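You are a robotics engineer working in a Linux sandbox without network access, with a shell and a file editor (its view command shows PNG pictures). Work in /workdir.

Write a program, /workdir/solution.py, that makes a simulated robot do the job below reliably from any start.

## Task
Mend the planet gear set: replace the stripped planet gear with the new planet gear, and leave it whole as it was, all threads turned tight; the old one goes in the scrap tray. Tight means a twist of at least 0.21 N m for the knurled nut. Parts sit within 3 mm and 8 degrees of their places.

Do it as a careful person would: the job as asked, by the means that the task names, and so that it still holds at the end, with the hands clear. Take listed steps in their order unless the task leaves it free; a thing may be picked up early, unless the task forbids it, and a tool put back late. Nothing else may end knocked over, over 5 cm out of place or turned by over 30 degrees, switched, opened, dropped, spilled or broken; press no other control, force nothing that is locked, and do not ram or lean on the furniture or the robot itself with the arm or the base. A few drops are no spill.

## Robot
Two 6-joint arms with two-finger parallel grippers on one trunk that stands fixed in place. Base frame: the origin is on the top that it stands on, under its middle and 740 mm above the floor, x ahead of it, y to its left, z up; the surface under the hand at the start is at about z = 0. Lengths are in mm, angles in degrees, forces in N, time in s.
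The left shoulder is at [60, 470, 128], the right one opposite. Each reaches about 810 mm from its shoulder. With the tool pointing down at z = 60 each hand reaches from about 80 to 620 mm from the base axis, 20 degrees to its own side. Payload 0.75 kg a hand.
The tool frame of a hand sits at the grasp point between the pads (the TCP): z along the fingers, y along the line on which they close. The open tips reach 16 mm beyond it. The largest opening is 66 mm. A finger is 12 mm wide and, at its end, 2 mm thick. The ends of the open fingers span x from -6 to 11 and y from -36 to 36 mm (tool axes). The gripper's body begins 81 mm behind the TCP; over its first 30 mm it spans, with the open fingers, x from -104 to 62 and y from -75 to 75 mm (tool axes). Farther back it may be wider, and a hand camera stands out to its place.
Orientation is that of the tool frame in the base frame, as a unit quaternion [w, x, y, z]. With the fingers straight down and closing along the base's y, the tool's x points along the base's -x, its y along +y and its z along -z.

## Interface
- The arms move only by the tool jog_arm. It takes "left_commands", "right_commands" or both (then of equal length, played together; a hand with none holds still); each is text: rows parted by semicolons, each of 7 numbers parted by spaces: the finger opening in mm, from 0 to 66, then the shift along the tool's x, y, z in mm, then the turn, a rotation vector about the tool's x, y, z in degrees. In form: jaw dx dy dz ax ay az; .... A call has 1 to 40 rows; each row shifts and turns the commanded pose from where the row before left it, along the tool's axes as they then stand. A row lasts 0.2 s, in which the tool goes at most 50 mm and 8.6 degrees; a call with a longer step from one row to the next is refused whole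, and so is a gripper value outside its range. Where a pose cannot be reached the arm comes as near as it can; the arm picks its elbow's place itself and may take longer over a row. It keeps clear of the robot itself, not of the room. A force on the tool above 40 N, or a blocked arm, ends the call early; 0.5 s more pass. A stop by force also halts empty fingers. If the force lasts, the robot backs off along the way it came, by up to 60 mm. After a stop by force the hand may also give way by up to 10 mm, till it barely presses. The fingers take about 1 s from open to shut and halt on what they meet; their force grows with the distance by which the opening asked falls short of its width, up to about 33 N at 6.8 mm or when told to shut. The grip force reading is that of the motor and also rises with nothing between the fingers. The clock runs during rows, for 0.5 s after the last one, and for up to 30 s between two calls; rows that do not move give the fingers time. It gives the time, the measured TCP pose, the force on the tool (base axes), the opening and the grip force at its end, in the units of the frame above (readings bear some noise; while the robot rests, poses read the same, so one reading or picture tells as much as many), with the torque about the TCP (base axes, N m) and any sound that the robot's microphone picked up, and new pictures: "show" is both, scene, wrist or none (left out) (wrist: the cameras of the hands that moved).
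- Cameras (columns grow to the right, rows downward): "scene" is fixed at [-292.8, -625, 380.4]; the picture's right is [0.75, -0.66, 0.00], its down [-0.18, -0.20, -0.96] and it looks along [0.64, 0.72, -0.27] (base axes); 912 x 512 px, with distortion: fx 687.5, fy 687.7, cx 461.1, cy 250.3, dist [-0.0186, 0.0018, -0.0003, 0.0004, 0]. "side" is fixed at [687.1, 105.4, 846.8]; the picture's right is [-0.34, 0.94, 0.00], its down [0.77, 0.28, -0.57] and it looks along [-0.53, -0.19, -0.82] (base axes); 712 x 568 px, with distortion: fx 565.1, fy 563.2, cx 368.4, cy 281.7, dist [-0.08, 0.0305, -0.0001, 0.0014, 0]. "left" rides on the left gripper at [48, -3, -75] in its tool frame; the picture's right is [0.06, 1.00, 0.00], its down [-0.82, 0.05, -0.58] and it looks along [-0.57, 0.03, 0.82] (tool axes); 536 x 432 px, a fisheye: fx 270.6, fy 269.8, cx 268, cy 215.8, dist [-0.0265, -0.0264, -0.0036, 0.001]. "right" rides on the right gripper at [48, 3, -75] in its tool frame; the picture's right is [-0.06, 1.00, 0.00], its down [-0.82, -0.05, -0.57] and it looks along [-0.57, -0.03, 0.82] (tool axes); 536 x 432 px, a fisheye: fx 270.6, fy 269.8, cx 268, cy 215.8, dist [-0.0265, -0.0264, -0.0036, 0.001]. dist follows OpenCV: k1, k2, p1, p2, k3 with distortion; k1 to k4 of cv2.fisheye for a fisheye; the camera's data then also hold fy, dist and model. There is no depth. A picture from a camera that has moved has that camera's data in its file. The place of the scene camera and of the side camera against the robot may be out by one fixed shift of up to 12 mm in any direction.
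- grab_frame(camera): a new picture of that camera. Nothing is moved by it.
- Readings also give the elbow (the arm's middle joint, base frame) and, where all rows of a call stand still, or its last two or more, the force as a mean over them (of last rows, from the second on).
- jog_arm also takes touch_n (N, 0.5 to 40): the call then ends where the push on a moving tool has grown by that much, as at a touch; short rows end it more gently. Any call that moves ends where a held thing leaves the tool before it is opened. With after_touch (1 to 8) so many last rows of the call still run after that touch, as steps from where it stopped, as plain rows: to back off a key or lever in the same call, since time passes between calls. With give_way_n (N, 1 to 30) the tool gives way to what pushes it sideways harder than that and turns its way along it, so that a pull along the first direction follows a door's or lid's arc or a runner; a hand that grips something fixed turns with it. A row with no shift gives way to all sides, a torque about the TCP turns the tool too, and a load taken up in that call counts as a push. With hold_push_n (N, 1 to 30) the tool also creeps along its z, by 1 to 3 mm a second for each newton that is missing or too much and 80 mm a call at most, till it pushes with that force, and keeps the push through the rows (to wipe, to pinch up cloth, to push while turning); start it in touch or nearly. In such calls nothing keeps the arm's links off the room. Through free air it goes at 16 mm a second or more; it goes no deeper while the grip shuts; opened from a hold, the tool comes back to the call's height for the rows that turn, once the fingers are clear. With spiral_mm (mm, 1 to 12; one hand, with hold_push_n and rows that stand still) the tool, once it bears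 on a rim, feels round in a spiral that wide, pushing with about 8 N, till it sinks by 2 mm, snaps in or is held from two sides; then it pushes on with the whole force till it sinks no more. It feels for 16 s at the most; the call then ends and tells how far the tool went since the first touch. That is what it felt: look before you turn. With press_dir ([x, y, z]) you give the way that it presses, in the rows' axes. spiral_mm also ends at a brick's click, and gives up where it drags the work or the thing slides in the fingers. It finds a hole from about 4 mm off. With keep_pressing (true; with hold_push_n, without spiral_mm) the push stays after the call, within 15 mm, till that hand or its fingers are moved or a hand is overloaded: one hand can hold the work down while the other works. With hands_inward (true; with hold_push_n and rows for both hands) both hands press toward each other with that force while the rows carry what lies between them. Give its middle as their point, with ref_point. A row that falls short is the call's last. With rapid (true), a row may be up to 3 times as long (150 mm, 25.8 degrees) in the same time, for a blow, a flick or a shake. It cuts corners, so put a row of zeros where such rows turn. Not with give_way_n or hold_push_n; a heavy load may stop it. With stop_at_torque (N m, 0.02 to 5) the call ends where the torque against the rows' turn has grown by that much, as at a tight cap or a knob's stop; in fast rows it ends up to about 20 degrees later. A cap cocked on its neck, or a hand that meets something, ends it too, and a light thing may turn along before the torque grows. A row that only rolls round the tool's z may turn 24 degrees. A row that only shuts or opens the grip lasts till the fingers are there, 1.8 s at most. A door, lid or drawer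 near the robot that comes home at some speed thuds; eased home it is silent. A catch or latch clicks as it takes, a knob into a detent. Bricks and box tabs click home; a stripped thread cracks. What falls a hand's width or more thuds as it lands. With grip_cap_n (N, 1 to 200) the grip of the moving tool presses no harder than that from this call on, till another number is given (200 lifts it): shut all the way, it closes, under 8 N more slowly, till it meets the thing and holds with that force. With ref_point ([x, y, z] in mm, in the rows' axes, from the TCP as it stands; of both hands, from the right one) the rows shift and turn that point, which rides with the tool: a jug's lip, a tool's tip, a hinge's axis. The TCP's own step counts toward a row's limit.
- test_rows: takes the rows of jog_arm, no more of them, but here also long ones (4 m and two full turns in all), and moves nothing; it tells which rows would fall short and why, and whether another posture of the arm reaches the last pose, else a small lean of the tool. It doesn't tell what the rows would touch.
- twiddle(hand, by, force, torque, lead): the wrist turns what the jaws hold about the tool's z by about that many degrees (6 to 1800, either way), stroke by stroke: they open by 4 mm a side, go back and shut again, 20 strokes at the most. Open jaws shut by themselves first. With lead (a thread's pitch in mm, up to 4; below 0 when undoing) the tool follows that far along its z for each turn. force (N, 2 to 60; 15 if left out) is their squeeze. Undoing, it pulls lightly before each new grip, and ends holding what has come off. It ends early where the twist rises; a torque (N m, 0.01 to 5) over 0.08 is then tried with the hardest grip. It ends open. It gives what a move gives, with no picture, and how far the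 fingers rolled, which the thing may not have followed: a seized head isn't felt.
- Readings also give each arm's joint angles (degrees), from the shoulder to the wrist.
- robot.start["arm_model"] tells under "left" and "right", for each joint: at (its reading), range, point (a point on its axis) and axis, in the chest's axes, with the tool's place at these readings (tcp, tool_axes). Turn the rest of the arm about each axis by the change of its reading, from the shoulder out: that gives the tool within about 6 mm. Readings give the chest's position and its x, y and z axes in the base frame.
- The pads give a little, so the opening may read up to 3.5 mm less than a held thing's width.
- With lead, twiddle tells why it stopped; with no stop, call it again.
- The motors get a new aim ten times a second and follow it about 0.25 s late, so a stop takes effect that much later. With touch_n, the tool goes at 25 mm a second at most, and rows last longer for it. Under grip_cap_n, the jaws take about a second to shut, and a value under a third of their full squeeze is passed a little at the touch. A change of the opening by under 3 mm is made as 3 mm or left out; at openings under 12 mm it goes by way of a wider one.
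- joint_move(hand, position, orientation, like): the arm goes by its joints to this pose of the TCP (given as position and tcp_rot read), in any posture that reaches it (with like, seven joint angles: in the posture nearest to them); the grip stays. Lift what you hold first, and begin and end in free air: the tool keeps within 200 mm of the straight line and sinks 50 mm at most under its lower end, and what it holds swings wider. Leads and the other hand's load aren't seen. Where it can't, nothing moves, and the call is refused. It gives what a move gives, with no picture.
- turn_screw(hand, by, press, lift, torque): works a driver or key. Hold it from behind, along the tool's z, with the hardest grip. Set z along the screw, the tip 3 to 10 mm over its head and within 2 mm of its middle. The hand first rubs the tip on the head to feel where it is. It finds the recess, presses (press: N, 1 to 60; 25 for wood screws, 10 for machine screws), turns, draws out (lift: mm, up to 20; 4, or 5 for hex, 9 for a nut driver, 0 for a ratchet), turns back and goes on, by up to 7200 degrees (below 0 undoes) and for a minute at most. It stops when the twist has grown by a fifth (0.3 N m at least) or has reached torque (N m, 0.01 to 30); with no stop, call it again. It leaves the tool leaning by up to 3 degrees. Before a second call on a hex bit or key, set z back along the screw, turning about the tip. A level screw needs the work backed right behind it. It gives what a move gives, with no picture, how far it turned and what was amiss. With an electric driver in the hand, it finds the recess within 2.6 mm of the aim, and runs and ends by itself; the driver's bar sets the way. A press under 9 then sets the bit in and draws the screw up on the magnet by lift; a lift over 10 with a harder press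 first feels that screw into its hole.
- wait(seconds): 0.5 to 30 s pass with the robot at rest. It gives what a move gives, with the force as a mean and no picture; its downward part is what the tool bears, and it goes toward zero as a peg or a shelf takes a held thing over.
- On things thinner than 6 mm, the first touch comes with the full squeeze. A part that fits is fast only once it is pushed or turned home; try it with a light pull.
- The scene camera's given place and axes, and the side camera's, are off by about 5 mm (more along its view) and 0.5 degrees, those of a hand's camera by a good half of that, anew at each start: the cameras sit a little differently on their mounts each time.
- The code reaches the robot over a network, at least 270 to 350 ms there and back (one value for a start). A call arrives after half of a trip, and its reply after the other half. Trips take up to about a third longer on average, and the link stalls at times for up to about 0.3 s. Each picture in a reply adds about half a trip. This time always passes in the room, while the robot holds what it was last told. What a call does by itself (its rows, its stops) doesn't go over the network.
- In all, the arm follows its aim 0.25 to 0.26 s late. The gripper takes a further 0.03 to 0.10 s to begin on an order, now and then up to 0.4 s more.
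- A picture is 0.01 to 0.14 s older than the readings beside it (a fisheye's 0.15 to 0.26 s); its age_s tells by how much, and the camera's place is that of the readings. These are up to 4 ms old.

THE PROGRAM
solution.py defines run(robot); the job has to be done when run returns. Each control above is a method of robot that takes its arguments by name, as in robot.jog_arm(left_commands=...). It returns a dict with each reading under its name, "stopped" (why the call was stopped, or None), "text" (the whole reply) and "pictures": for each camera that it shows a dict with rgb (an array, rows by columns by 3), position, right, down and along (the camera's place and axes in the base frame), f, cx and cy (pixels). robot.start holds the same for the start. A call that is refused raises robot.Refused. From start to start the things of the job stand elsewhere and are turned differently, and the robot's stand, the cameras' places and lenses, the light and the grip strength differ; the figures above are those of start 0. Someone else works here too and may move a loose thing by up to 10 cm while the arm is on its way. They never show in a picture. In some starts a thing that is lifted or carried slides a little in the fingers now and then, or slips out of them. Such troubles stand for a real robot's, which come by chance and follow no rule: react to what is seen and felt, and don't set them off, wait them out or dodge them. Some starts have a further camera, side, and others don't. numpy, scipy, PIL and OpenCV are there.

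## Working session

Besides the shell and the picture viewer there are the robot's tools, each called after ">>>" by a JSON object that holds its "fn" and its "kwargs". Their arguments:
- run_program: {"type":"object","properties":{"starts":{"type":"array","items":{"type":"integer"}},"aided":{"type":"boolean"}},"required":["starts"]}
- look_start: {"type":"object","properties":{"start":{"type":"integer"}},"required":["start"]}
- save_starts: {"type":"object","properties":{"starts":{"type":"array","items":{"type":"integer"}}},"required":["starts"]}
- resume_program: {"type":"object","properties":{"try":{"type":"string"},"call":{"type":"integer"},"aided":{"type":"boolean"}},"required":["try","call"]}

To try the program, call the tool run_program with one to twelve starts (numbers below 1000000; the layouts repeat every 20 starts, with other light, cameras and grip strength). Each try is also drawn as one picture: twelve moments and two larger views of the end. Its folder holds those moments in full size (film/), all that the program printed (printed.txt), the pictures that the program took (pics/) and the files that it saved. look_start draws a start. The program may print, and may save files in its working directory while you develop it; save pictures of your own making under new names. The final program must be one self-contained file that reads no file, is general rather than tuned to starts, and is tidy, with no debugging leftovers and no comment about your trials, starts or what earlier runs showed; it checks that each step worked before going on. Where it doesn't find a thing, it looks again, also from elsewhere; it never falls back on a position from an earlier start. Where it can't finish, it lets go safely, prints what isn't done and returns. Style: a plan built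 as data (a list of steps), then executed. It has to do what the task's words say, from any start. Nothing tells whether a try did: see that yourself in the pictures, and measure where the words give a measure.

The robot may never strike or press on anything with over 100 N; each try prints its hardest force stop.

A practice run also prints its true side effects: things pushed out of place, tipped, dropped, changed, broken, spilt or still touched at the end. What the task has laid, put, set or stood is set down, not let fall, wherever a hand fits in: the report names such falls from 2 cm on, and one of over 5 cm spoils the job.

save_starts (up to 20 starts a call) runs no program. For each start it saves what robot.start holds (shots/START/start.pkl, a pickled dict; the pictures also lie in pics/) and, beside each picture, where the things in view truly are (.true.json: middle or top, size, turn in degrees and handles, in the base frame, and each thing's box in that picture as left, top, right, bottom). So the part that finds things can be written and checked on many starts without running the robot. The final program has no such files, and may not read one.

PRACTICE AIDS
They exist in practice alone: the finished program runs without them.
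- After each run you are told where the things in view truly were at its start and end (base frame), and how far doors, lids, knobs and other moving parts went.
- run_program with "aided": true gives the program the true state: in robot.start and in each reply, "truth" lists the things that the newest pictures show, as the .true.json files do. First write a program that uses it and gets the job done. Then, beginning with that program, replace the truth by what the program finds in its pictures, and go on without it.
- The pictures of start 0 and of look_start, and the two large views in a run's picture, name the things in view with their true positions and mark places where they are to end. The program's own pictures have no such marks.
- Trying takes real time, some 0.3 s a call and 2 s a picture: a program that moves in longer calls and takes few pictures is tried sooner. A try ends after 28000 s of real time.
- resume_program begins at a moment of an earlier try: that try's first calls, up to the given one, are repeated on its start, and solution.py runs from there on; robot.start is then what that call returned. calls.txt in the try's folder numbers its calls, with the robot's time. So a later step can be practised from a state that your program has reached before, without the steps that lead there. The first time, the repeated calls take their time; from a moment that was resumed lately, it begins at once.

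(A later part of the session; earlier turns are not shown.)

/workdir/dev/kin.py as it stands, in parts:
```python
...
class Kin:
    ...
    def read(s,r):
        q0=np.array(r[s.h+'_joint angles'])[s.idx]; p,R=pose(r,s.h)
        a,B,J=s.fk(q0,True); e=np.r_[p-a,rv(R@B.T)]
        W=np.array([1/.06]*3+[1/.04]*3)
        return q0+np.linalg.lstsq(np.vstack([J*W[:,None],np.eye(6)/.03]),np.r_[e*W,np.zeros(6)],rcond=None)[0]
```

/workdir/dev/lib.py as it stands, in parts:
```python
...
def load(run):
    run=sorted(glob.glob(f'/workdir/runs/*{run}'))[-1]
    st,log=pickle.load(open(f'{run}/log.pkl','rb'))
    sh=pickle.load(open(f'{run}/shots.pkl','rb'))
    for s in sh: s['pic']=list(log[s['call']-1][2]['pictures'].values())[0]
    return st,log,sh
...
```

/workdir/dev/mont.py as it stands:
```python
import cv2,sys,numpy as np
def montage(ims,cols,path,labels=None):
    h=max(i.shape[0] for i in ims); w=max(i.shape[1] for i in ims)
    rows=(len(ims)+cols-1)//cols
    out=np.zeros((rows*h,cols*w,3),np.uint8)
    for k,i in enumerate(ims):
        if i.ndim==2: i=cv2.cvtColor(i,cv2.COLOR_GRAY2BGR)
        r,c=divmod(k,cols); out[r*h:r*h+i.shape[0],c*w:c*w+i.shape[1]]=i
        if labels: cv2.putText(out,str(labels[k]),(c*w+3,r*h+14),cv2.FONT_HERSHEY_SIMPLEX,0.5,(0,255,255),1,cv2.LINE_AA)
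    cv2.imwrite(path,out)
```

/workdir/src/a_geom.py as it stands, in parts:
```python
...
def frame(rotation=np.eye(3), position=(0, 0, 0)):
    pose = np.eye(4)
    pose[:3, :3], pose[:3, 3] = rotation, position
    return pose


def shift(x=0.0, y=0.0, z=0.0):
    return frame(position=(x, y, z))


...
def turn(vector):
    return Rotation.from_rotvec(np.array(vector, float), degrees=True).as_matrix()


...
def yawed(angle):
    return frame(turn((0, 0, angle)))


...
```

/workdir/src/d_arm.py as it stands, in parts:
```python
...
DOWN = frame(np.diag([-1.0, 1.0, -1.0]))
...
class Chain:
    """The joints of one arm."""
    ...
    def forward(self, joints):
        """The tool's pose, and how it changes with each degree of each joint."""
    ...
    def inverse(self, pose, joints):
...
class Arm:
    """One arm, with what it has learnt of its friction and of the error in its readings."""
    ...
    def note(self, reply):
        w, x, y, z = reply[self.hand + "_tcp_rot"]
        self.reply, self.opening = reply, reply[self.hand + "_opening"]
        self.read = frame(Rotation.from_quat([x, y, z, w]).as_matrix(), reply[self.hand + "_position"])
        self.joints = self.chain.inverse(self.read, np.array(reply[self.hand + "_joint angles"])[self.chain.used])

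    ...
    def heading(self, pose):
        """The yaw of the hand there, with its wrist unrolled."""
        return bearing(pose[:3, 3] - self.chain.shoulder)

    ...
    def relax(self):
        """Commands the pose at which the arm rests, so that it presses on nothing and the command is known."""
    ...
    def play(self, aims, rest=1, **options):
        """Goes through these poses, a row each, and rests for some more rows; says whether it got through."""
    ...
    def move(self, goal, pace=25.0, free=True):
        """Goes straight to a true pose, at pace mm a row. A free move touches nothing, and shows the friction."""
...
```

```bash
cd /workdir && cat > dev/lagdata.py <<'EOF'
exec(open('/workdir/dev/lib.py').read())
def lagdata(run,hand='right'):
    st,log,sh=load(run)
    ch=Chain(st,hand);aim=None;out=[]
    def J(r):
        w,x,y,z=r[hand+'_tcp_rot'];P=frame(Rotation.from_quat([x,y,z,w]).as_matrix(),r[hand+'_position'])
        return ch.inverse(P,np.array(r[hand+'_joint angles'])[ch.used]),P
    q0,_=J(st)
    for i,(n,k,r) in enumerate(log):
        if hand+'_position' not in r: continue
        nrows=0
        if n=='joint_move' and k['hand']==hand:
            w,x,y,z=k['orientation'];aim=frame(Rotation.from_quat([x,y,z,w]).as_matrix(),k['position'])
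        elif n=='jog_arm' and hand+'_commands' in k and aim is not None:
            for row in k[hand+'_commands'].split(';'):
                v=np.array(row.split(),float);aim=aim@frame(turn(v[4:]),v[1:4]);nrows+=1
        if r['stopped'] or 'out of reach' in r['text']: aim=None
        q,P=J(r)
        if aim is not None:
            c=ch.inverse(aim,q);S=ch.forward(q)[1]
            tau=np.degrees(S[:3].T@np.array(r[hand+'_contact_force']))/1000+S[3:].T@np.array(r[hand+'_torque'])
            out.append(dict(i=i+1,n=n,rows=nrows,q=q,c=c,dq=q-q0,tau=tau,t=r['time_s'],P=P,stretch=norm((P[:3,3]-ch.shoulder)[:2])/460,F=np.array(r[hand+'_contact_force'])))
        q0=q
    return out
EOF
cat > /tmp/t.py <<'EOF'
exec(open('/workdir/dev/lagdata.py').read())
np.set_printoptions(formatter={'float':lambda x:'%6.2f'%x})
for d in lagdata('009_start4')[:72]:
    if d['n']!='grab_frame' or abs(d['dq']).max()>.06: print(d['i'],d['n'][:3],'%2d'%d['rows'],'dq',d['dq'][:5],'lag',(d['c']-d['q'])[:5],'tau',d['tau'][:5])
EOF
python /tmp/t.py
```

```text
3 joi  0 dq [  0.02  -0.03   0.04   0.00  -0.01] lag [ -0.04  -1.24  -0.22   0.16  -0.06] tau [ -0.09  -0.06  -1.00   0.03  -0.66]
4 jog 13 dq [ -5.95 -32.45  34.73   0.40  -2.95] lag [  0.05  -1.29   0.07  -0.09   0.14] tau [  0.02  -0.01  -2.15  -0.03  -1.55]
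6 jog 19 dq [ 12.28  51.54 -54.83  -0.30   3.19] lag [  0.20  -0.11  -1.25   0.03   0.51] tau [ -0.33   1.68   4.05  -0.13   2.88]
8 jog 32 dq [  1.03   2.90  -4.85  -1.56   0.52] lag [  0.04  -0.08  -1.43  -0.04   0.54] tau [ -0.41   1.72   3.93  -0.10   2.98]
10 jog 23 dq [ -0.21  -0.74   0.94  -0.09  -0.77] lag [  0.09  -2.43  -0.31   0.08  -0.01] tau [ -0.36  -0.84  -3.06  -0.14  -2.73]
12 jog 23 dq [  0.27   0.61  -0.90  -0.01   0.37] lag [  0.02  -0.23  -1.09   0.09   0.56] tau [  0.07  -0.73  -0.48   0.01  -0.03]
14 jog 23 dq [ -0.28  -0.65   1.00   0.08  -0.39] lag [ -0.01  -1.85  -0.82   0.11   0.36] tau [  0.24   0.04  -1.45   0.09  -1.58]
17 jog 30 dq [  0.07   4.93   4.79   0.25  -9.32] lag [ -0.07  -0.57  -0.31   0.02  -0.25] tau [  0.38   1.62   3.43   0.16   2.33]
19 jog  9 dq [ -0.05  -0.04   0.30  -0.02  -0.49] lag [ -0.02  -0.53  -0.61   0.05   0.25] tau [ -0.16  -0.20   0.84  -0.00   0.85]
21 jog  5 dq [  0.02  -0.21   1.83  -0.01  -2.09] lag [ -0.13  -2.74   0.47   0.11  -0.72] tau [ -0.08  -1.44  -4.06  -0.01  -2.98]
22 jog  6 dq [ -0.03   0.23   3.46  -0.01  -3.69] lag [ -0.15  -0.26  -0.31   0.11  -0.00] tau [ -0.06  -1.45  -1.40  -0.08  -0.40]
23 jog  3 dq [  0.02   0.00   0.06   0.00  -0.06] lag [ -0.18  -0.27  -0.36   0.11   0.05] tau [ -0.19  -1.54  -0.81   0.06   0.18]
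24 joi  0 dq [ -0.00   0.00  -0.00   0.00   0.00] lag [ -0.03  -1.51  -0.67   0.01   0.11] tau [ -0.55   1.41   1.48  -0.04   0.54]
25 jog  7 dq [  0.01   0.08  -0.23  -0.03   0.43] lag [ -0.05  -1.65  -0.92   0.04   0.22] tau [ -0.23   6.07   6.02  -0.02   2.22]
26 jog 15 dq [ -0.02   0.06  -0.29   0.01   0.21] lag [ -0.03  -1.73  -0.83   0.03   0.22] tau [  0.27   5.75   5.90   0.24   2.29]
27 jog  3 dq [  0.03   0.07  -0.21  -0.15   0.15] lag [ -0.06  -1.80  -0.62   0.18   0.07] tau [ -0.00   1.62   1.36   0.08   0.47]
28 jog 16 dq [ -0.05  -0.10  -0.23   0.18   0.04] lag [ -0.00  -1.70  -0.39   0.01   0.02] tau [  0.23   0.07  -0.91   0.08  -0.81]
30 jog  4 dq [  0.08  -0.09   0.27  -0.08  -0.52] lag [  0.13  -2.84   0.35  -0.03  -0.18] tau [  0.18  -0.61  -3.55   0.06  -2.96]
31 jog  4 dq [ -0.05  -0.31   0.44   0.17   0.53] lag [ -0.03  -2.58   0.00  -0.09   0.02] tau [  0.27  -0.72  -3.89   0.01  -3.13]
32 jog  4 dq [ -0.00   0.47  -0.00  -0.03  -0.11] lag [  0.17  -0.60   0.02  -0.16  -0.59] tau [ -0.19   0.39   2.09  -0.06   1.68]
33 jog  4 dq [  0.17  -0.46   0.05  -0.26  -0.58] lag [  0.00  -2.55  -0.02   0.10  -0.08] tau [  0.33  -1.00  -4.01   0.09  -3.04]
34 jog  3 dq [ -0.11  -0.07   0.14   0.11  -0.10] lag [  0.11  -2.48  -0.16  -0.01   0.02] tau [ -0.32  -0.37  -1.79   0.07  -1.35]
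35 joi  0 dq [ -0.00  -0.06   0.08  -0.00  -0.02] lag [ -0.05  -1.47  -0.67   0.04   0.05] tau [ -0.05  -0.18   1.79  -0.15   1.60]
36 jog  7 dq [ -0.05   0.09  -0.22   0.15   0.39] lag [ -0.00  -1.61  -0.94  -0.11   0.19] tau [ -0.14   3.97   5.58   0.08   2.86]
37 jog 15 dq [ -0.03   0.08  -0.32  -0.11   0.26] lag [  0.02  -1.71  -0.83   0.00   0.15] tau [ -0.11   1.91   2.59   0.02   1.38]
38 jog  3 dq [ -0.03   0.03  -0.09   0.01   0.06] lag [  0.05  -1.74  -0.73  -0.01   0.09] tau [ -0.13   1.96   1.95   0.01   0.80]
39 jog 16 dq [  0.02  -0.05  -0.23  -0.09   0.24] lag [  0.03  -1.69  -0.50   0.08  -0.15] tau [ -0.26   2.02   2.92  -0.10   1.52]
41 jog  4 dq [  0.03  -0.01   1.02   0.07  -1.14] lag [  0.14  -0.64  -0.34   0.00   0.25] tau [ -0.62  -0.98  -1.33  -0.31  -0.67]
42 jog  3 dq [  0.02  -0.00   0.02  -0.00  -0.02] lag [  0.12  -0.64  -0.37   0.01   0.27] tau [ -0.30  -2.68  -2.73  -0.13  -0.99]
43 joi  0 dq [ -0.01  -0.02   0.02   0.00   0.00] lag [ -0.05  -1.51  -0.63   0.04   0.06] tau [  0.17   1.32   1.52  -0.13   0.66]
44 jog  7 dq [ -0.08  -0.02   0.00   0.23   0.04] lag [  0.03  -1.54  -1.12  -0.18   0.56] tau [  0.19   4.62   4.06   0.14   1.18]
45 jog 15 dq [  0.00   0.18  -0.56  -0.12   0.59] lag [  0.03  -1.74  -0.77  -0.06   0.19] tau [ -0.23   2.90   0.79  -0.06  -0.56]
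46 jog  3 dq [  0.03   0.03  -0.05  -0.17  -0.14] lag [ -0.00  -1.77  -0.72   0.11   0.32] tau [ -0.13  -0.87  -2.52  -0.03  -1.74]
47 jog 16 dq [ -0.04   0.02  -0.44   0.14   0.54] lag [  0.04  -1.79  -0.28  -0.03  -0.22] tau [ -0.32   2.17   2.17  -0.14   0.76]
49 jog  4 dq [  0.04  -0.28   0.47  -0.06  -0.41] lag [  0.17  -2.64   0.02  -0.07  -0.11] tau [  0.08  -0.86  -3.86   0.03  -3.00]
50 jog  4 dq [ -0.00   0.02   0.37   0.02   0.19] lag [  0.17  -0.36  -0.33  -0.09   0.21] tau [  0.08  -1.93  -2.01   0.01  -0.80]
51 jog  4 dq [ -0.01  -0.04  -1.10   0.10   0.05] lag [  0.18  -0.90  -0.24  -0.19  -0.34] tau [ -0.04   1.02   2.69  -0.08   2.00]
52 jog  4 dq [  0.06  -0.04   1.01  -0.12  -0.47] lag [  0.12  -0.29  -0.28  -0.07   0.13] tau [ -0.06  -0.91   0.25   0.01   0.58]
53 jog  3 dq [ -0.01   0.11  -0.11   0.03   0.12] lag [  0.13  -0.39  -0.17  -0.10   0.02] tau [  0.30  -0.49   1.00   0.10   1.05]
54 joi  0 dq [ -0.01  -0.08   0.10   0.00  -0.02] lag [ -0.04  -1.45  -0.54   0.03   0.10] tau [ -0.45   5.81   5.67  -0.17   1.94]
55 jog  7 dq [ -0.04   0.06  -0.18   0.10   0.26] lag [ -0.01  -1.56  -0.86  -0.07   0.37] tau [ -0.01   3.55   2.73   0.01   0.67]
56 jog 15 dq [ -0.00   0.17  -0.49  -0.10   0.39] lag [ -0.00  -1.75  -0.57   0.03   0.20] tau [  0.24   0.57  -0.21   0.07  -0.36]
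57 jog  3 dq [ -0.09  -0.10   0.17   0.18  -0.09] lag [  0.08  -1.65  -0.73  -0.15   0.29] tau [ -0.33   1.82   1.42  -0.13   0.25]
58 jog 16 dq [  0.04   0.04  -0.24  -0.23   0.24] lag [  0.05  -1.69  -0.50   0.08   0.04] tau [  0.06   0.74  -0.12   0.08  -0.46]
60 jog  3 dq [ -0.01   0.01   0.01   0.14   0.06] lag [  0.05  -1.70  -0.51  -0.06  -0.01] tau [ -0.08   0.18   0.74  -0.06   0.60]
61 joi  0 dq [ -0.00   0.03  -0.06   0.00   0.03] lag [ -0.05  -1.56  -0.38   0.03   0.05] tau [  0.30  -0.89  -2.08   0.02  -1.29]
62 jog  7 dq [ -0.04  -0.04  -0.01   0.03   0.10] lag [ -0.01  -1.56  -0.87  -0.00   0.49] tau [ -0.19  -0.35  -1.62  -0.06  -1.22]
63 jog 15 dq [  0.06  -0.06  -0.16   0.06   0.21] lag [ -0.07  -1.52  -0.91  -0.06   0.50] tau [  0.28   0.24   0.25   0.07   0.02]
64 jog  3 dq [  0.03   0.01  -0.09  -0.24   0.18] lag [ -0.10  -1.53  -0.82   0.17   0.32] tau [ -0.01   2.10   2.63   0.10   1.23]
65 jog 16 dq [ -0.07   0.07  -0.42   0.21   0.43] lag [ -0.03  -1.60  -0.40  -0.04  -0.11] tau [ -0.68   1.25   1.20  -0.23   0.52]
67 jog  4 dq [  0.14  -0.26   0.82  -0.18  -1.22] lag [  0.12  -2.66   0.15  -0.07  -0.25] tau [ -0.47  -0.61  -3.75  -0.18  -3.01]
68 jog  4 dq [  0.04   0.06  -0.03   0.01  -0.03] lag [  0.04  -1.02   0.23  -0.09  -0.23] tau [  0.51  -0.93  -0.69   0.20  -0.16]
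69 jog  4 dq [ -0.04  -0.12   0.25  -0.23  -0.07] lag [ -0.12  -2.61  -0.02   0.14  -0.16] tau [ -0.05   0.62  -1.41  -0.01  -1.73]
70 jog  4 dq [  0.00  -0.06   0.39   0.14  -0.25] lag [  0.07  -0.25  -0.40   0.10   0.25] tau [ -0.38  -1.53  -1.29  -0.18  -0.27]
71 jog  3 dq [  0.01   0.04  -0.07  -0.11   0.06] lag [  0.07  -0.29  -0.32   0.21   0.19] tau [ -0.64  -0.59   0.31  -0.16   0.68]
72 joi  0 dq [  0.00  -0.00  -0.01  -0.00   0.02] lag [ -0.05  -1.52  -0.42   0.05   0.05] tau [ -0.19  -0.14  -1.37  -0.18  -1.03]
73 jog  7 dq [ -0.10   0.06  -0.24   0.11   0.41] lag [  0.05  -1.62  -0.67  -0.05   0.18] tau [ -0.74   3.51   2.56  -0.22   0.62]
74 jog 15 dq [  0.12  -0.03  -0.13   0.05   0.18] lag [ -0.07  -1.61  -0.75  -0.10   0.22] tau [  0.14   5.09   4.77   0.05   1.53]
75 jog  3 dq [  0.02  -0.07  -0.14  -0.25   0.14] lag [ -0.09  -1.54  -0.61   0.15   0.07] tau [  0.36   1.77   2.67   0.24   1.44]
76 jog 16 dq [ -0.06   0.11  -0.33   0.05   0.27] lag [ -0.02  -1.65  -0.28   0.10  -0.20] tau [  0.17   0.31   0.06   0.13  -0.07]
78 jog  4 dq [  0.01  -0.06   0.33   0.25  -0.67] lag [  0.06  -2.67   0.09   0.03  -0.20] tau [ -0.28  -1.27  -4.39  -0.24  -3.27]
79 jog  3 dq [  0.04  -0.12   0.28  -0.06  -0.38] lag [  0.02  -2.54  -0.19   0.08   0.18] tau [  0.36  -1.40  -4.17   0.14  -2.92]
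80 joi  0 dq [ -0.04  -0.02   0.04   0.11  -0.05] lag [ -0.00  -1.50  -0.46  -0.08   0.11] tau [  0.10  -0.40  -0.93  -0.05  -0.57]
81 jog  7 dq [  0.03   0.22  -0.46  -0.06   0.65] lag [ -0.03  -1.77  -0.50  -0.02   0.00] tau [  0.03   1.04   1.65   0.07   0.92]
82 jog 15 dq [ -0.04  -0.05  -0.16  -0.07   0.15] lag [  0.01  -1.73  -0.55   0.05   0.08] tau [  0.58  -0.43  -0.55   0.22  -0.14]
83 jog  5 dq [  0.04  -0.02  -0.63   0.04   1.13] lag [ -0.09  -2.76  -0.97   0.00   0.13] tau [  0.00   8.48   7.06   0.14   1.89]
84 jog  5 dq [ -0.03   0.03  -0.32   0.10   0.54] lag [ -0.21  -2.84  -1.21  -0.11   0.21] tau [  0.11   7.84   6.25   0.12   1.46]
85 jog  4 dq [  0.09  -0.03   0.01  -0.06   0.27] lag [ -0.13  -2.68  -1.22   0.10   0.54] tau [  0.44   7.85   6.02   0.31   1.19]
87 jog  4 dq [  0.03   0.07  -0.12   0.01   0.22] lag [ -0.08  -2.79  -1.39   0.03   0.92] tau [  0.26   6.66   3.83   0.20  -0.23]
89 joi  0 dq [  0.01   0.04  -0.08   0.00   0.05] lag [ -0.06  -1.54  -0.46   0.03   0.12] tau [  0.04   2.13   0.74  -0.15  -0.21]
91 jog  4 dq [  0.06  -0.06  -0.49   0.03   0.71] lag [ -0.10  -2.71  -1.40   0.00   0.83] tau [  0.81  12.52   9.70   0.36   2.10]
93 joi  0 dq [  0.03   0.12  -0.22  -0.05   0.21] lag [ -0.08  -1.62  -0.38   0.09  -0.00] tau [  0.22   2.27   0.16  -0.13  -0.76]
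```

```bash
cd /workdir && for r in 007_start13 009_start13 009_start0 009_start2; do echo $r; awk '/> unscrew/,/> lay_down/' runs/$r/trace.txt | grep "roll 270" | wc -l; awk '/> unscrew/,/> lay_down/' runs/$r/trace.txt | grep -B1 push | cut -c1-150; done; sed -n 1,20p runs/009_start4/trace.txt | cut -c1-160
```

```text
007_start13
11
74    roll 270 True r[ -1.3 -0.3 108.6] y-144 t0.2 o28.9 g33 F[-1. 4. -0.] q-0.04 T[ 0. 0. 98.] y135 t0 f92
75    push r[ -2.3 -1.8 109.4] y-144 t0.8 o28.9 g33 F[ -2. -2. -15.] q0.0 miss [-0.9 -1.5 -6.3] T[-1. -1. 98.] y135 t1 f92
76    push r[ -1.8 -0.5 108.6] y-144 t0.2 o28.5 g33 F[2. 7. 5.] q0.02 miss [-0.5 -0.2 -0.1] T[ 0. 0. 97.] y135 t0 f92
--
88    roll 270 True r[ 0.1 0.3 111.7] y-143 t0.1 o28.9 g33 F[ 1. 3. -2.] q0.0 T[ 0. -1. 99.] y64 t0 f93
89    push r[ 0. -0.2 115.8] y-143 t0.3 o28.9 g34 F[ 0. 1. -6.] q0.0 miss [-0. -0.6 -2.9] T[ 0. -1. 103.] y64 t0 f98
90    push r[ 0.1 0.1 112.6] y-143 t0.1 o28.9 g33 F[1. 2. 4.] q0.02 miss [-0. -0.2 0.9] T[ 0. -1. 100.] y64 t0 f94
--
98    roll 270 True r[ -6.5 -2.1 114.7] y-144 t1.3 o28.1 g33 F[-5. -5. 5.] q-0.09 T[ 2. 3. 100.] y-83 t2 f93
99    push r[ -7.6 -3.1 118.7] y-143 t1.6 o28.1 g33 F[-1. 1. -6.] q0.02 miss [-1.1 -1. -3. ] T[ 1. 2. 104.] y-83 t3 f97
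100    push r[ -7. -2.1 116.9] y-144 t1.3 o28.1 g33 F[-1. 1. 9.] q-0.02 miss [-0.5 0. 2.2] T[ 2. 3. 102.] y-84 t3 f95
--
109    roll 270 True r[ -0.7 -0.1 111.8] y-144 t0.3 o28.5 g34 F[ 1. 3. -2.] q-0.05 T[ 0. -1. 99.] y123 t1 f93
110    push r[ -0.9 -1.3 116. ] y-144 t0.4 o28.5 g33 F[ 0. -0. -6.] q0.04 miss [-0.2 -1.2 -2.8] T[ 0. -2. 104.] y123 t1 f98
111    push r[ -0.8 -0.7 112.9] y-144 t0.3 o28.5 g33 F[1. 4. 5.] q-0.01 miss [-0.1 -0.6 1.1] T[ 0. -1. 100.] y123 t1 f94
--
120    roll 270 True r[ -3.6 -1.3 113.7] y-144 t0.8 o28.9 g33 F[-1. -1. 0.] q-0.06 T[ 1. 1. 100.] y8 t1 f94
121    push r[ -4.2 -2.7 118.1] y-144 t1.0 o28.9 g33 F[ 0. 0. -6.] q0.02 miss [-0.6 -1.4 -2.7] T[ 0. -1. 104.] y8 t1 f98
122   push r[ -4.2 -2.7 118.2] y-144 t1.0 o28.9 g33 F[ 1. 6. -4.] q0.03 miss [-0. 0. -0.8] T[ 0. -1. 104.] y8 t1 f98
009_start13
8
78    roll 270 True r[ -0.4 -0.1 110.4] y-143 t0.2 o28.9 g33 F[ -3. -7. -10.] q-0.04 T[ 0. 0. 98.] y136 t0 f92
79    push r[ -1.3 -1.2 111.7] y-143 t0.6 o28.9 g33 F[ -2. -6. -16.] q-0.04 miss [-0.8 -1.1 -4.2] T[-1. -1. 99.] y136 t1 f93
80    push r[ -1.4 -1.6 111.9] y-143 t0.7 o28.9 g33 F[ -2. -5. -17.] q-0.03 miss [-0.9 -1.5 -5.3] T[-1. -2. 99.] y136 t1 f93
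81    push r[ -0.5 -0.3 110.6] y-143 t0.4 o28.5 g33 F[1. 1. 6.] q-0.02 miss [-0.1 -0.2 0.2] T[ 0. 0. 97.] y136 t0 f92
--
89    roll 270 True r[ 0. 0.1 111.5] y-143 t0.3 o28.9 g33 F[-0. -2. -3.] q-0.03 T[ 0. -1. 99.] y65 t0 f93
90    push r[ 0.2 0.1 114.9] y-143 t0.5 o28.9 g32 F[ 1. 0. -6.] q0.02 miss [ 0.2 0. -2.1] T[ 0. -1. 102.] y65 t1 f96
91    push r[ 0.8 -0.3 119.4] y-143 t0.3 o28.9 g33 F[ 1. 6. -3.] q0.03 miss [ 0.8 -0.4 -1. ] T[ 0. -1. 107.] y65 t0 f101
009_start0
8
69    roll 270 True r[ -0.4 0.1 111.2] y-157 t0.9 o28.9 g33 F[ 0. -1. -1.] q-0.03 T[ 0. -1. 98.] y135 t0 f92
70    push r[ -0.9 -0.3 111.6] y-156 t1.2 o28.9 g33 F[-2. -0. -9.] q0.04 miss [-0.5 -0.4 -5.1] T[-1. -1. 98.] y135 t1 f92
71    push r[ -1.4 -0.5 112.1] y-156 t1.5 o28.9 g33 F[ 1. 2. -12.] q-0.04 miss [-1. -0.5 -5. ] T[-1. -1. 98.] y135 t1 f93
72    push r[ -0.1 -0. 111.1] y-157 t0.8 o28.9 g33 F[ 6. 10. 1.] q-0.01 miss [ 0.3 -0.1 -0.1] T[ 0. -1. 97.] y135 t0 f92
--
80    roll 270 True r[ -0.2 0.4 112.4] y-156 t0.9 o28.5 g33 F[-3. -4. -4.] q-0.02 T[-1. 0. 99.] y63 t1 f93
81    push r[ -0.1 0.7 116.9] y-156 t0.9 o28.5 g33 F[-0. -0. -6.] q0.00 miss [ 0.2 0.3 -1. ] T[ 0. 0. 103.] y63 t1 f98
82    push r[ -0.2 0.2 121.3] y-156 t0.9 o28.5 g33 F[ 0. -1. -6.] q0.04 miss [ 0.1 -0.2 -1.1] T[ -1. 0. 108.] y63 t1 f102
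009_start2
8
77    roll 270 True l[ 0.5 0.3 109.8] y67 t0.3 o29.0 g33 F[ 0. 4. -3.] q-0.05 T[ 0. 0. 97.] y136 t0 f92
78    push l[ 0.3 1.2 110.9] y67 t0.7 o29.0 g33 F[ -1. 8. -16.] q0.01 miss [-0.2 0.9 -4.4] T[ 0. 1. 98.] y136 t1 f92
79    push l[ 0.4 1.3 110.9] y67 t0.7 o29.0 g33 F[ -1. 3. -15.] q0.01 miss [-0.1 1. -5.5] T[ 0. 1. 98.] y136 t1 f92
80    push l[ 0.8 0.7 109.9] y67 t0.3 o29.0 g34 F[ 2. -15. 3.] q-0.02 miss [0.3 0.4 0.1] T[ 0. 0. 97.] y136 t0 f92
--
89    roll 270 True l[ 0.5 0.3 111.3] y67 t0.3 o28.7 g33 F[-1. 1. -4.] q-0.01 T[ 0. 1. 99.] y66 t1 f93
90    push l[ 0.4 0.3 116.3] y67 t0.4 o28.7 g33 F[-2. 3. -6.] q-0.02 miss [-0. -0.1 -0.5] T[ 0. 1. 104.] y66 t1 f99
91    push l[ 0.2 1.1 120. ] y67 t0.5 o28.7 g33 F[-0. 2. -6.] q0.03 miss [-0.2 0.8 -1.8] T[ 0. 1. 108.] y66 t1 f102
0 > survey t=0
2  move  miss [-0.1 1. -0.3] 
4  move  miss [-0.2 -0.9 -0.5] 
5  spot gear set True [341.1 -36.7 1.9] 0 0 T[ 0. 0. 55.] y-90 t0 f14
6  move r[-11.1 -17.8 199.1] y57 t0.1 o66.0 g0 F[ -8. -13. -6.] q-0.03 miss [-0.3 -1. -0.9] 
7  look [ -6.1 -13.5 0.3 -0.4 2.1 4.3] 0.77 684
8  move r[-12.4 -16.7 199.3] y-168 t0.1 o66.0 g0 F[ -8. -13. -6.] q-0.02 miss [-1.5 0.1 -0.7] 
9  look [ 0.9 -0. -0.1 -0.3 0.2 0.1] 0.70 571
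10  move r[-10. -18.4 200.9] y102 t0.2 o66.0 g0 F[ 8. 10. 3.] q0.01 miss [ 0.9 -1.6 0.9] 
11  look [-0. -0.3 -0.2 0.1 0.1 -0. ] 0.76 667
12  move r[-10.9 -15.9 200. ] y12 t0.2 o66.0 g0 F[0. 0. 2.] q0.00 miss [0. 0.9 0. ] 
13  look [-0.3 0.4 -0. -0.1 -0.1 -0. ] 0.75 643
14  move r[-10.5 -18.6 200.5] y-78 t0.1 o66.0 g0 F[4. 6. 1.] q0.04 miss [ 0.4 -1.9 0.5] 
15  look [ 0.1 0.4 -0.3 -0.2 -0.1 0. ] 0.74 630
15  spot tray True [-26.1 225.8 1.3] 1 0 T[-20. 230. 18.] y-90 t0 f0
15  spot new gear True [ 7.9 -197.1 0.3] -5 0 T[ 6. -197. 7.] y71 t0 f0
15 > take_off nut t=43
15  > pick_up nut t=43
17   move r[ -0.4 0.2 130.9] y45 t0.4 o66.0 g0 F[ -7. -10. -4.] q-0.01 miss [-0.4 0.2 -2.6] 
18   look [-0.3 -0.1 0.2 0.1 -0.1 -0.1] 0.83 673
```

```bash
cd /workdir && cat > dev/tr.py <<'EOF'
import sys,pickle,glob
run=sorted(glob.glob(f'/workdir/runs/*{sys.argv[1]}'))[-1]
st,log=pickle.load(open(f'{run}/log.pkl','rb'))
for i in map(int,sys.argv[2:]):
    print(i,log[i-1][0],' | '.join(f"{t['name'][-9:]} {[round(x) for x in t['centre']]} y{t['yaw']:.0f} t{t['tilt']}" for t in log[i-1][2].get('truth',[]) if 'centre' in t and t['name'] not in('leaflet',)))
EOF
python dev/tr.py 009_start4 82 83 84 87 88 91 92 95; python dev/tr.py 009_start13 80; python dev/tr.py 009_start0 71
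```

```text
82 jog_arm anet gear [384, -30, 53] y-90 t0 | anet gear [333, -1, 53] y-90 t0 | anet gear [356, -227, 7] y71 t0 |  retainer [358, -30, 67] y-90 t0 | ss collar [350, -31, 79] y-89 t0 | urled nut [350, -30, 97] y134 t0 | anet gear [333, -60, 53] y-90 t0 | t carrier [350, -30, 55] y-90 t0 | crap tray [330, 200, 18] y-90 t0
83 jog_arm anet gear [383, -31, 56] y-90 t1 | anet gear [332, -1, 56] y-90 t1 | anet gear [356, -227, 7] y71 t0 |  retainer [357, -31, 70] y-90 t1 | ss collar [349, -31, 82] y-90 t1 | urled nut [349, -31, 101] y134 t1 | anet gear [332, -60, 55] y-90 t1 | t carrier [349, -31, 59] y-90 t1 | crap tray [330, 200, 18] y-90 t0
84 jog_arm anet gear [383, -31, 58] y-90 t2 | anet gear [332, -2, 58] y-90 t2 | anet gear [356, -227, 7] y71 t0 |  retainer [357, -31, 72] y-90 t2 | ss collar [348, -32, 83] y-90 t2 | urled nut [348, -32, 102] y134 t2 | anet gear [332, -60, 56] y-90 t2 | t carrier [349, -31, 60] y-90 t2 | crap tray [330, 200, 18] y-90 t0
87 jog_arm anet gear [382, -31, 59] y-90 t3 | anet gear [331, -2, 58] y-90 t3 | anet gear [356, -227, 7] y71 t0 |  retainer [356, -32, 72] y-90 t3 | ss collar [347, -32, 83] y-90 t3 | urled nut [347, -33, 102] y134 t3 | anet gear [332, -61, 56] y-90 t3 | t carrier [348, -31, 60] y-90 t3 | crap tray [330, 200, 18] y-90 t0
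88 jog_arm anet gear [382, -32, 58] y-90 t4 | anet gear [331, -2, 57] y-90 t4 | anet gear [356, -227, 7] y71 t0 |  retainer [356, -33, 71] y-90 t4 | ss collar [347, -33, 82] y-90 t4 | urled nut [346, -34, 101] y118 t4 | anet gear [332, -61, 54] y-90 t4 | t carrier [348, -32, 59] y-90 t4 | crap tray [330, 200, 18] y-90 t0
91 jog_arm anet gear [382, -32, 58] y-90 t4 | anet gear [331, -2, 57] y-90 t4 | anet gear [356, -227, 7] y71 t0 |  retainer [356, -32, 71] y-90 t4 | ss collar [347, -33, 82] y-90 t4 | urled nut [346, -34, 101] y118 t4 | anet gear [332, -61, 54] y-90 t4 | t carrier [348, -32, 59] y-90 t4 | crap tray [330, 200, 18] y-90 t0
92 jog_arm anet gear [382, -32, 58] y-90 t4 | anet gear [331, -2, 57] y-90 t4 | anet gear [356, -227, 7] y71 t0 |  retainer [356, -33, 71] y-90 t4 | ss collar [347, -33, 82] y-90 t4 | urled nut [346, -34, 101] y104 t4 | anet gear [332, -61, 54] y-90 t4 | t carrier [348, -32, 59] y-90 t4 | crap tray [330, 200, 18] y-90 t0
95 jog_arm anet gear [384, -30, 53] y-89 t0 | anet gear [333, -1, 53] y-90 t0 | anet gear [356, -227, 7] y71 t0 |  retainer [358, -30, 67] y-90 t0 | ss collar [350, -30, 79] y-86 t0 | urled nut [350, -30, 97] y104 t0 | anet gear [333, -60, 53] y-90 t0 | t carrier [350, -30, 55] y-90 t0 | crap tray [330, 200, 18] y-90 t0
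80 jog_arm anet gear [234, -31, 55] y-90 t2 | anet gear [183, -1, 54] y-90 t2 | anet gear [266, -191, 7] y-92 t0 |  retainer [208, -31, 69] y-90 t2 | ss collar [199, -31, 80] y-90 t2 | urled nut [199, -32, 99] y136 t1 | anet gear [183, -60, 53] y-90 t2 | t carrier [200, -31, 57] y-90 t2 | crap tray [180, 200, 18] y-90 t0
71 jog_arm anet gear [333, -81, 54] y-90 t1 | anet gear [282, -51, 54] y-90 t1 | anet gear [134, -170, 7] y123 t0 |  retainer [308, -81, 68] y-90 t1 | ss collar [299, -81, 80] y-90 t1 | urled nut [299, -81, 98] y135 t1 | anet gear [282, -110, 53] y-90 t1 | t carrier [299, -81, 56] y-90 t1 | crap tray [280, 150, 18] y-90 t0
```

```bash
cd /workdir && cat > dev/exp3.py <<'EOF'

def run(robot):
    import pickle
    arms=[Arm(robot,h) for h in ('left','right')]
    for a in arms: a.move(shift(230,300*np.sign(a.chain.shoulder[1]),250)@DOWN)
    a=arms[1];out=[]
    def rec(tag,c): out.append((tag,c.copy(),a.joints.copy(),np.array(a.reply['right_joint angles'])[a.chain.used],a.read,a.reply['time_s']))
    for P in (shift(330,-30,150),):
        a.move(P@yawed(a.heading(P))@DOWN)
        for j,amp in ((1,2.0),(2,1.4),(4,1.0),(0,.5),(3,.5)):
            a.relax();c0=a.chain.inverse(a.aim,a.joints)
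            for k in list(range(0,8))+list(range(8,-8,-1))+list(range(-8,9)):
                c=c0+np.eye(6)[j]*amp*k/8
                a.play([a.chain.forward(c)[0]]);rec(('ramp',j),c)
            for k in (0,-1,0,1,0,-1,1,-1,0):
                c=c0+np.eye(6)[j]*amp*k*.8
                a.play([a.chain.forward(c)[0]]);rec(('step',j),c)
                if k==1: a.note(robot.wait(seconds=5));rec(('step',j),c)
    pickle.dump(out,open('id.pkl','wb'))
EOF
cat src/a_geom.py src/b_model.py src/c_vision.py src/d_arm.py dev/exp3.py > solution.py
```

```text
(no output)
```

>>> {"fn": "run_program", "kwargs": {"starts": [4], "aided": true}}

```text
start 4: the program ran to its end; ended at 378 s after 270 calls; force stops 0; side effects: none; picture: runs/010_start4/film.png
truly, at the start (base frame, mm): planet gear middle [384.0, -30.0, 53.0], turned -90.0 degrees; planet gear middle [333.0, -1.0, 53.0], turned -90.0 degrees; planet gear middle [356.0, -227.0, 7.0], turned 71.0 degrees; gear retainer middle [358.0, -30.0, 67.0], turned -90.0 degrees; brass collar middle [350.0, -30.0, 78.0], turned -90.0 degrees; knurled nut middle [350.0, -30.0, 89.0], turned -90.0 degrees; stripped planet gear middle [333.0, -60.0, 53.0], turned -90.0 degrees; scrap scrap tray top [330.0, 200.0, 4.0], turned -90.0 degrees; scrap tray middle [330.0, 200.0, 18.0], turned -90.0 degrees; planet carrier middle [350.0, -30.0, 55.0], turned -90.0 degrees; leaflet middle [586.0, -61.0, 133.0], turned -93.0 degrees
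truly, at the end (base frame, mm): planet gear middle [384.0, -30.0, 53.0], turned -90.0 degrees; planet gear middle [333.0, -1.0, 53.0], turned -90.0 degrees; planet gear middle [356.0, -227.0, 7.0], turned 71.0 degrees; gear retainer middle [358.0, -30.0, 67.0], turned -90.0 degrees; brass collar middle [350.0, -30.0, 78.0], turned -90.0 degrees; knurled nut middle [350.0, -30.0, 89.0], turned -90.0 degrees; stripped planet gear middle [333.0, -60.0, 53.0], turned -90.0 degrees; scrap scrap tray top [330.0, 200.0, 4.0], turned -90.0 degrees; planet carrier middle [350.0, -30.0, 55.0], turned -90.0 degrees; leaflet middle [586.0, -61.0, 133.0], turned -93.0 degrees; scrap tray middle [330.0, 200.0, 18.0], turned -90.0 degrees
```

```bash
cd /workdir && python -c "import matplotlib; print(matplotlib.__version__)"; cat > /tmp/t.py <<'EOF'
import pickle,numpy as np,cv2
out=pickle.load(open('/workdir/runs/010_start4/id.pkl','rb'))
W=380;im=np.full((2*W,3*W,3),255,np.uint8)
for n,j in enumerate((1,2,4,0,3)):
    o=np.array([n%3*W+W/2,n//3*W+W/2])
    D=[d for d in out if d[0]==('ramp',j)];c0=D[0][1][j];q0=D[0][2][j];amp=max(abs(d[1][j]-c0) for d in D);s=W*.45/amp
    for g in np.arange(-20,21)*.25:
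        if abs(g)<=amp*1.05:
            col=(150,)*3 if g==0 else (225,)*3
            cv2.line(im,tuple((o+[g*s,-W*.47]).astype(int)),tuple((o+[g*s,W*.47]).astype(int)),col);cv2.line(im,tuple((o+[-W*.47,g*s]).astype(int)),tuple((o+[W*.47,g*s]).astype(int)),col)
    for k,col in ((2,(255,0,0)),(3,(0,160,0))):
        P=np.array([o+s*np.array([d[1][j]-c0,-(d[k][j]-q0)]) for d in D]).astype(np.int32);cv2.polylines(im,[P],False,col,1,cv2.LINE_AA)
    D=[d for d in out if d[0]==('step',j)]
    P=np.array([o+s*np.array([d[1][j]-c0,-(d[3][j]-q0)]) for d in D]).astype(np.int32);cv2.polylines(im,[P],False,(0,0,255),1,cv2.LINE_AA)
    cv2.putText(im,f'joint {j}',tuple((o-W*.42).astype(int)),0,.6,(0,0,0))
cv2.imwrite('/workdir/v/hyst.png',im)
E=np.array([d[2]-d[3] for d in out]);print(E.mean(0).round(3),E.std(0).round(3))
np.set_printoptions(formatter={'float':lambda x:'%6.2f'%x})
for d in [d for d in out if d[0]==('ramp',1)][::2]: print(d[1]-out[0][1],d[3]-out[0][3])
EOF
python /tmp/t.py
```

```text
[-0.011  0.088 -0.157 -0.001  0.065 -0.025] [0.029 0.062 0.107 0.044 0.089 0.067]
[  0.00   0.00   0.00   0.00   0.00   0.00] [  0.00   0.00   0.00   0.00   0.00   0.00]
[  0.00   0.50   0.00   0.00   0.00   0.00] [ -0.10   0.00   0.10   0.00  -0.10  -0.10]
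[  0.00   1.00   0.00   0.00   0.00   0.00] [ -0.10   0.10   0.10   0.00   0.10  -0.10]
[  0.00   1.50   0.00   0.00   0.00   0.00] [ -0.10   0.50   0.10   0.00  -0.10  -0.10]
[  0.00   2.00   0.00   0.00   0.00   0.00] [ -0.10   1.20   0.00   0.00   0.10  -0.10]
[  0.00   1.50   0.00   0.00   0.00   0.00] [ -0.10   1.20  -0.30  -0.20   0.00   0.00]
[  0.00   1.00   0.00   0.00   0.00   0.00] [ -0.10   1.20  -0.30  -0.20   0.30  -0.10]
[  0.00   0.50   0.00   0.00   0.00   0.00] [ -0.10   1.20  -0.40  -0.20   0.20   0.00]
[  0.00   0.00   0.00   0.00   0.00   0.00] [ -0.10   1.20  -0.30   0.00   0.00   0.00]
[  0.00  -0.50   0.00   0.00   0.00   0.00] [ -0.10   0.80  -0.40  -0.20   0.30   0.00]
[  0.00  -1.00   0.00   0.00   0.00   0.00] [ -0.10  -0.10  -0.10  -0.20  -0.10   0.00]
[  0.00  -1.50   0.00   0.00   0.00   0.00] [ -0.10  -0.20  -0.10  -0.20   0.40   0.00]
[  0.00  -2.00   0.00   0.00   0.00   0.00] [ -0.10  -0.90  -0.10  -0.20   0.10   0.00]
[  0.00  -1.50   0.00   0.00   0.00   0.00] [ -0.10  -1.20   0.10  -0.30   0.00   0.00]
[  0.00  -1.00   0.00   0.00   0.00   0.00] [ -0.10  -1.20   0.30  -0.10  -0.10   0.00]
[  0.00  -0.50   0.00   0.00   0.00   0.00] [ -0.10  -1.20   0.30  -0.10  -0.20   0.00]
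[  0.00   0.00   0.00   0.00   0.00   0.00] [ -0.10  -1.20   0.30  -0.10  -0.20   0.00]
[  0.00   0.50   0.00   0.00   0.00   0.00] [ -0.10  -0.50   0.30  -0.10   0.00   0.00]
[  0.00   1.00   0.00   0.00   0.00   0.00] [ -0.10  -0.10   0.30  -0.10  -0.20   0.00]
[  0.00   1.50   0.00   0.00   0.00   0.00] [ -0.10   0.30   0.30  -0.10  -0.10  -0.10]
[  0.00   2.00   0.00   0.00   0.00   0.00] [ -0.10   0.80   0.20  -0.10  -0.10  -0.10]Traceback (most recent call last):
  File "<string>", line 1, in <module>
    import matplotlib; print(matplotlib.__version__)
    ^^^^^^^^^^^^^^^^^
ModuleNotFoundError: No module named 'matplotlib'
```

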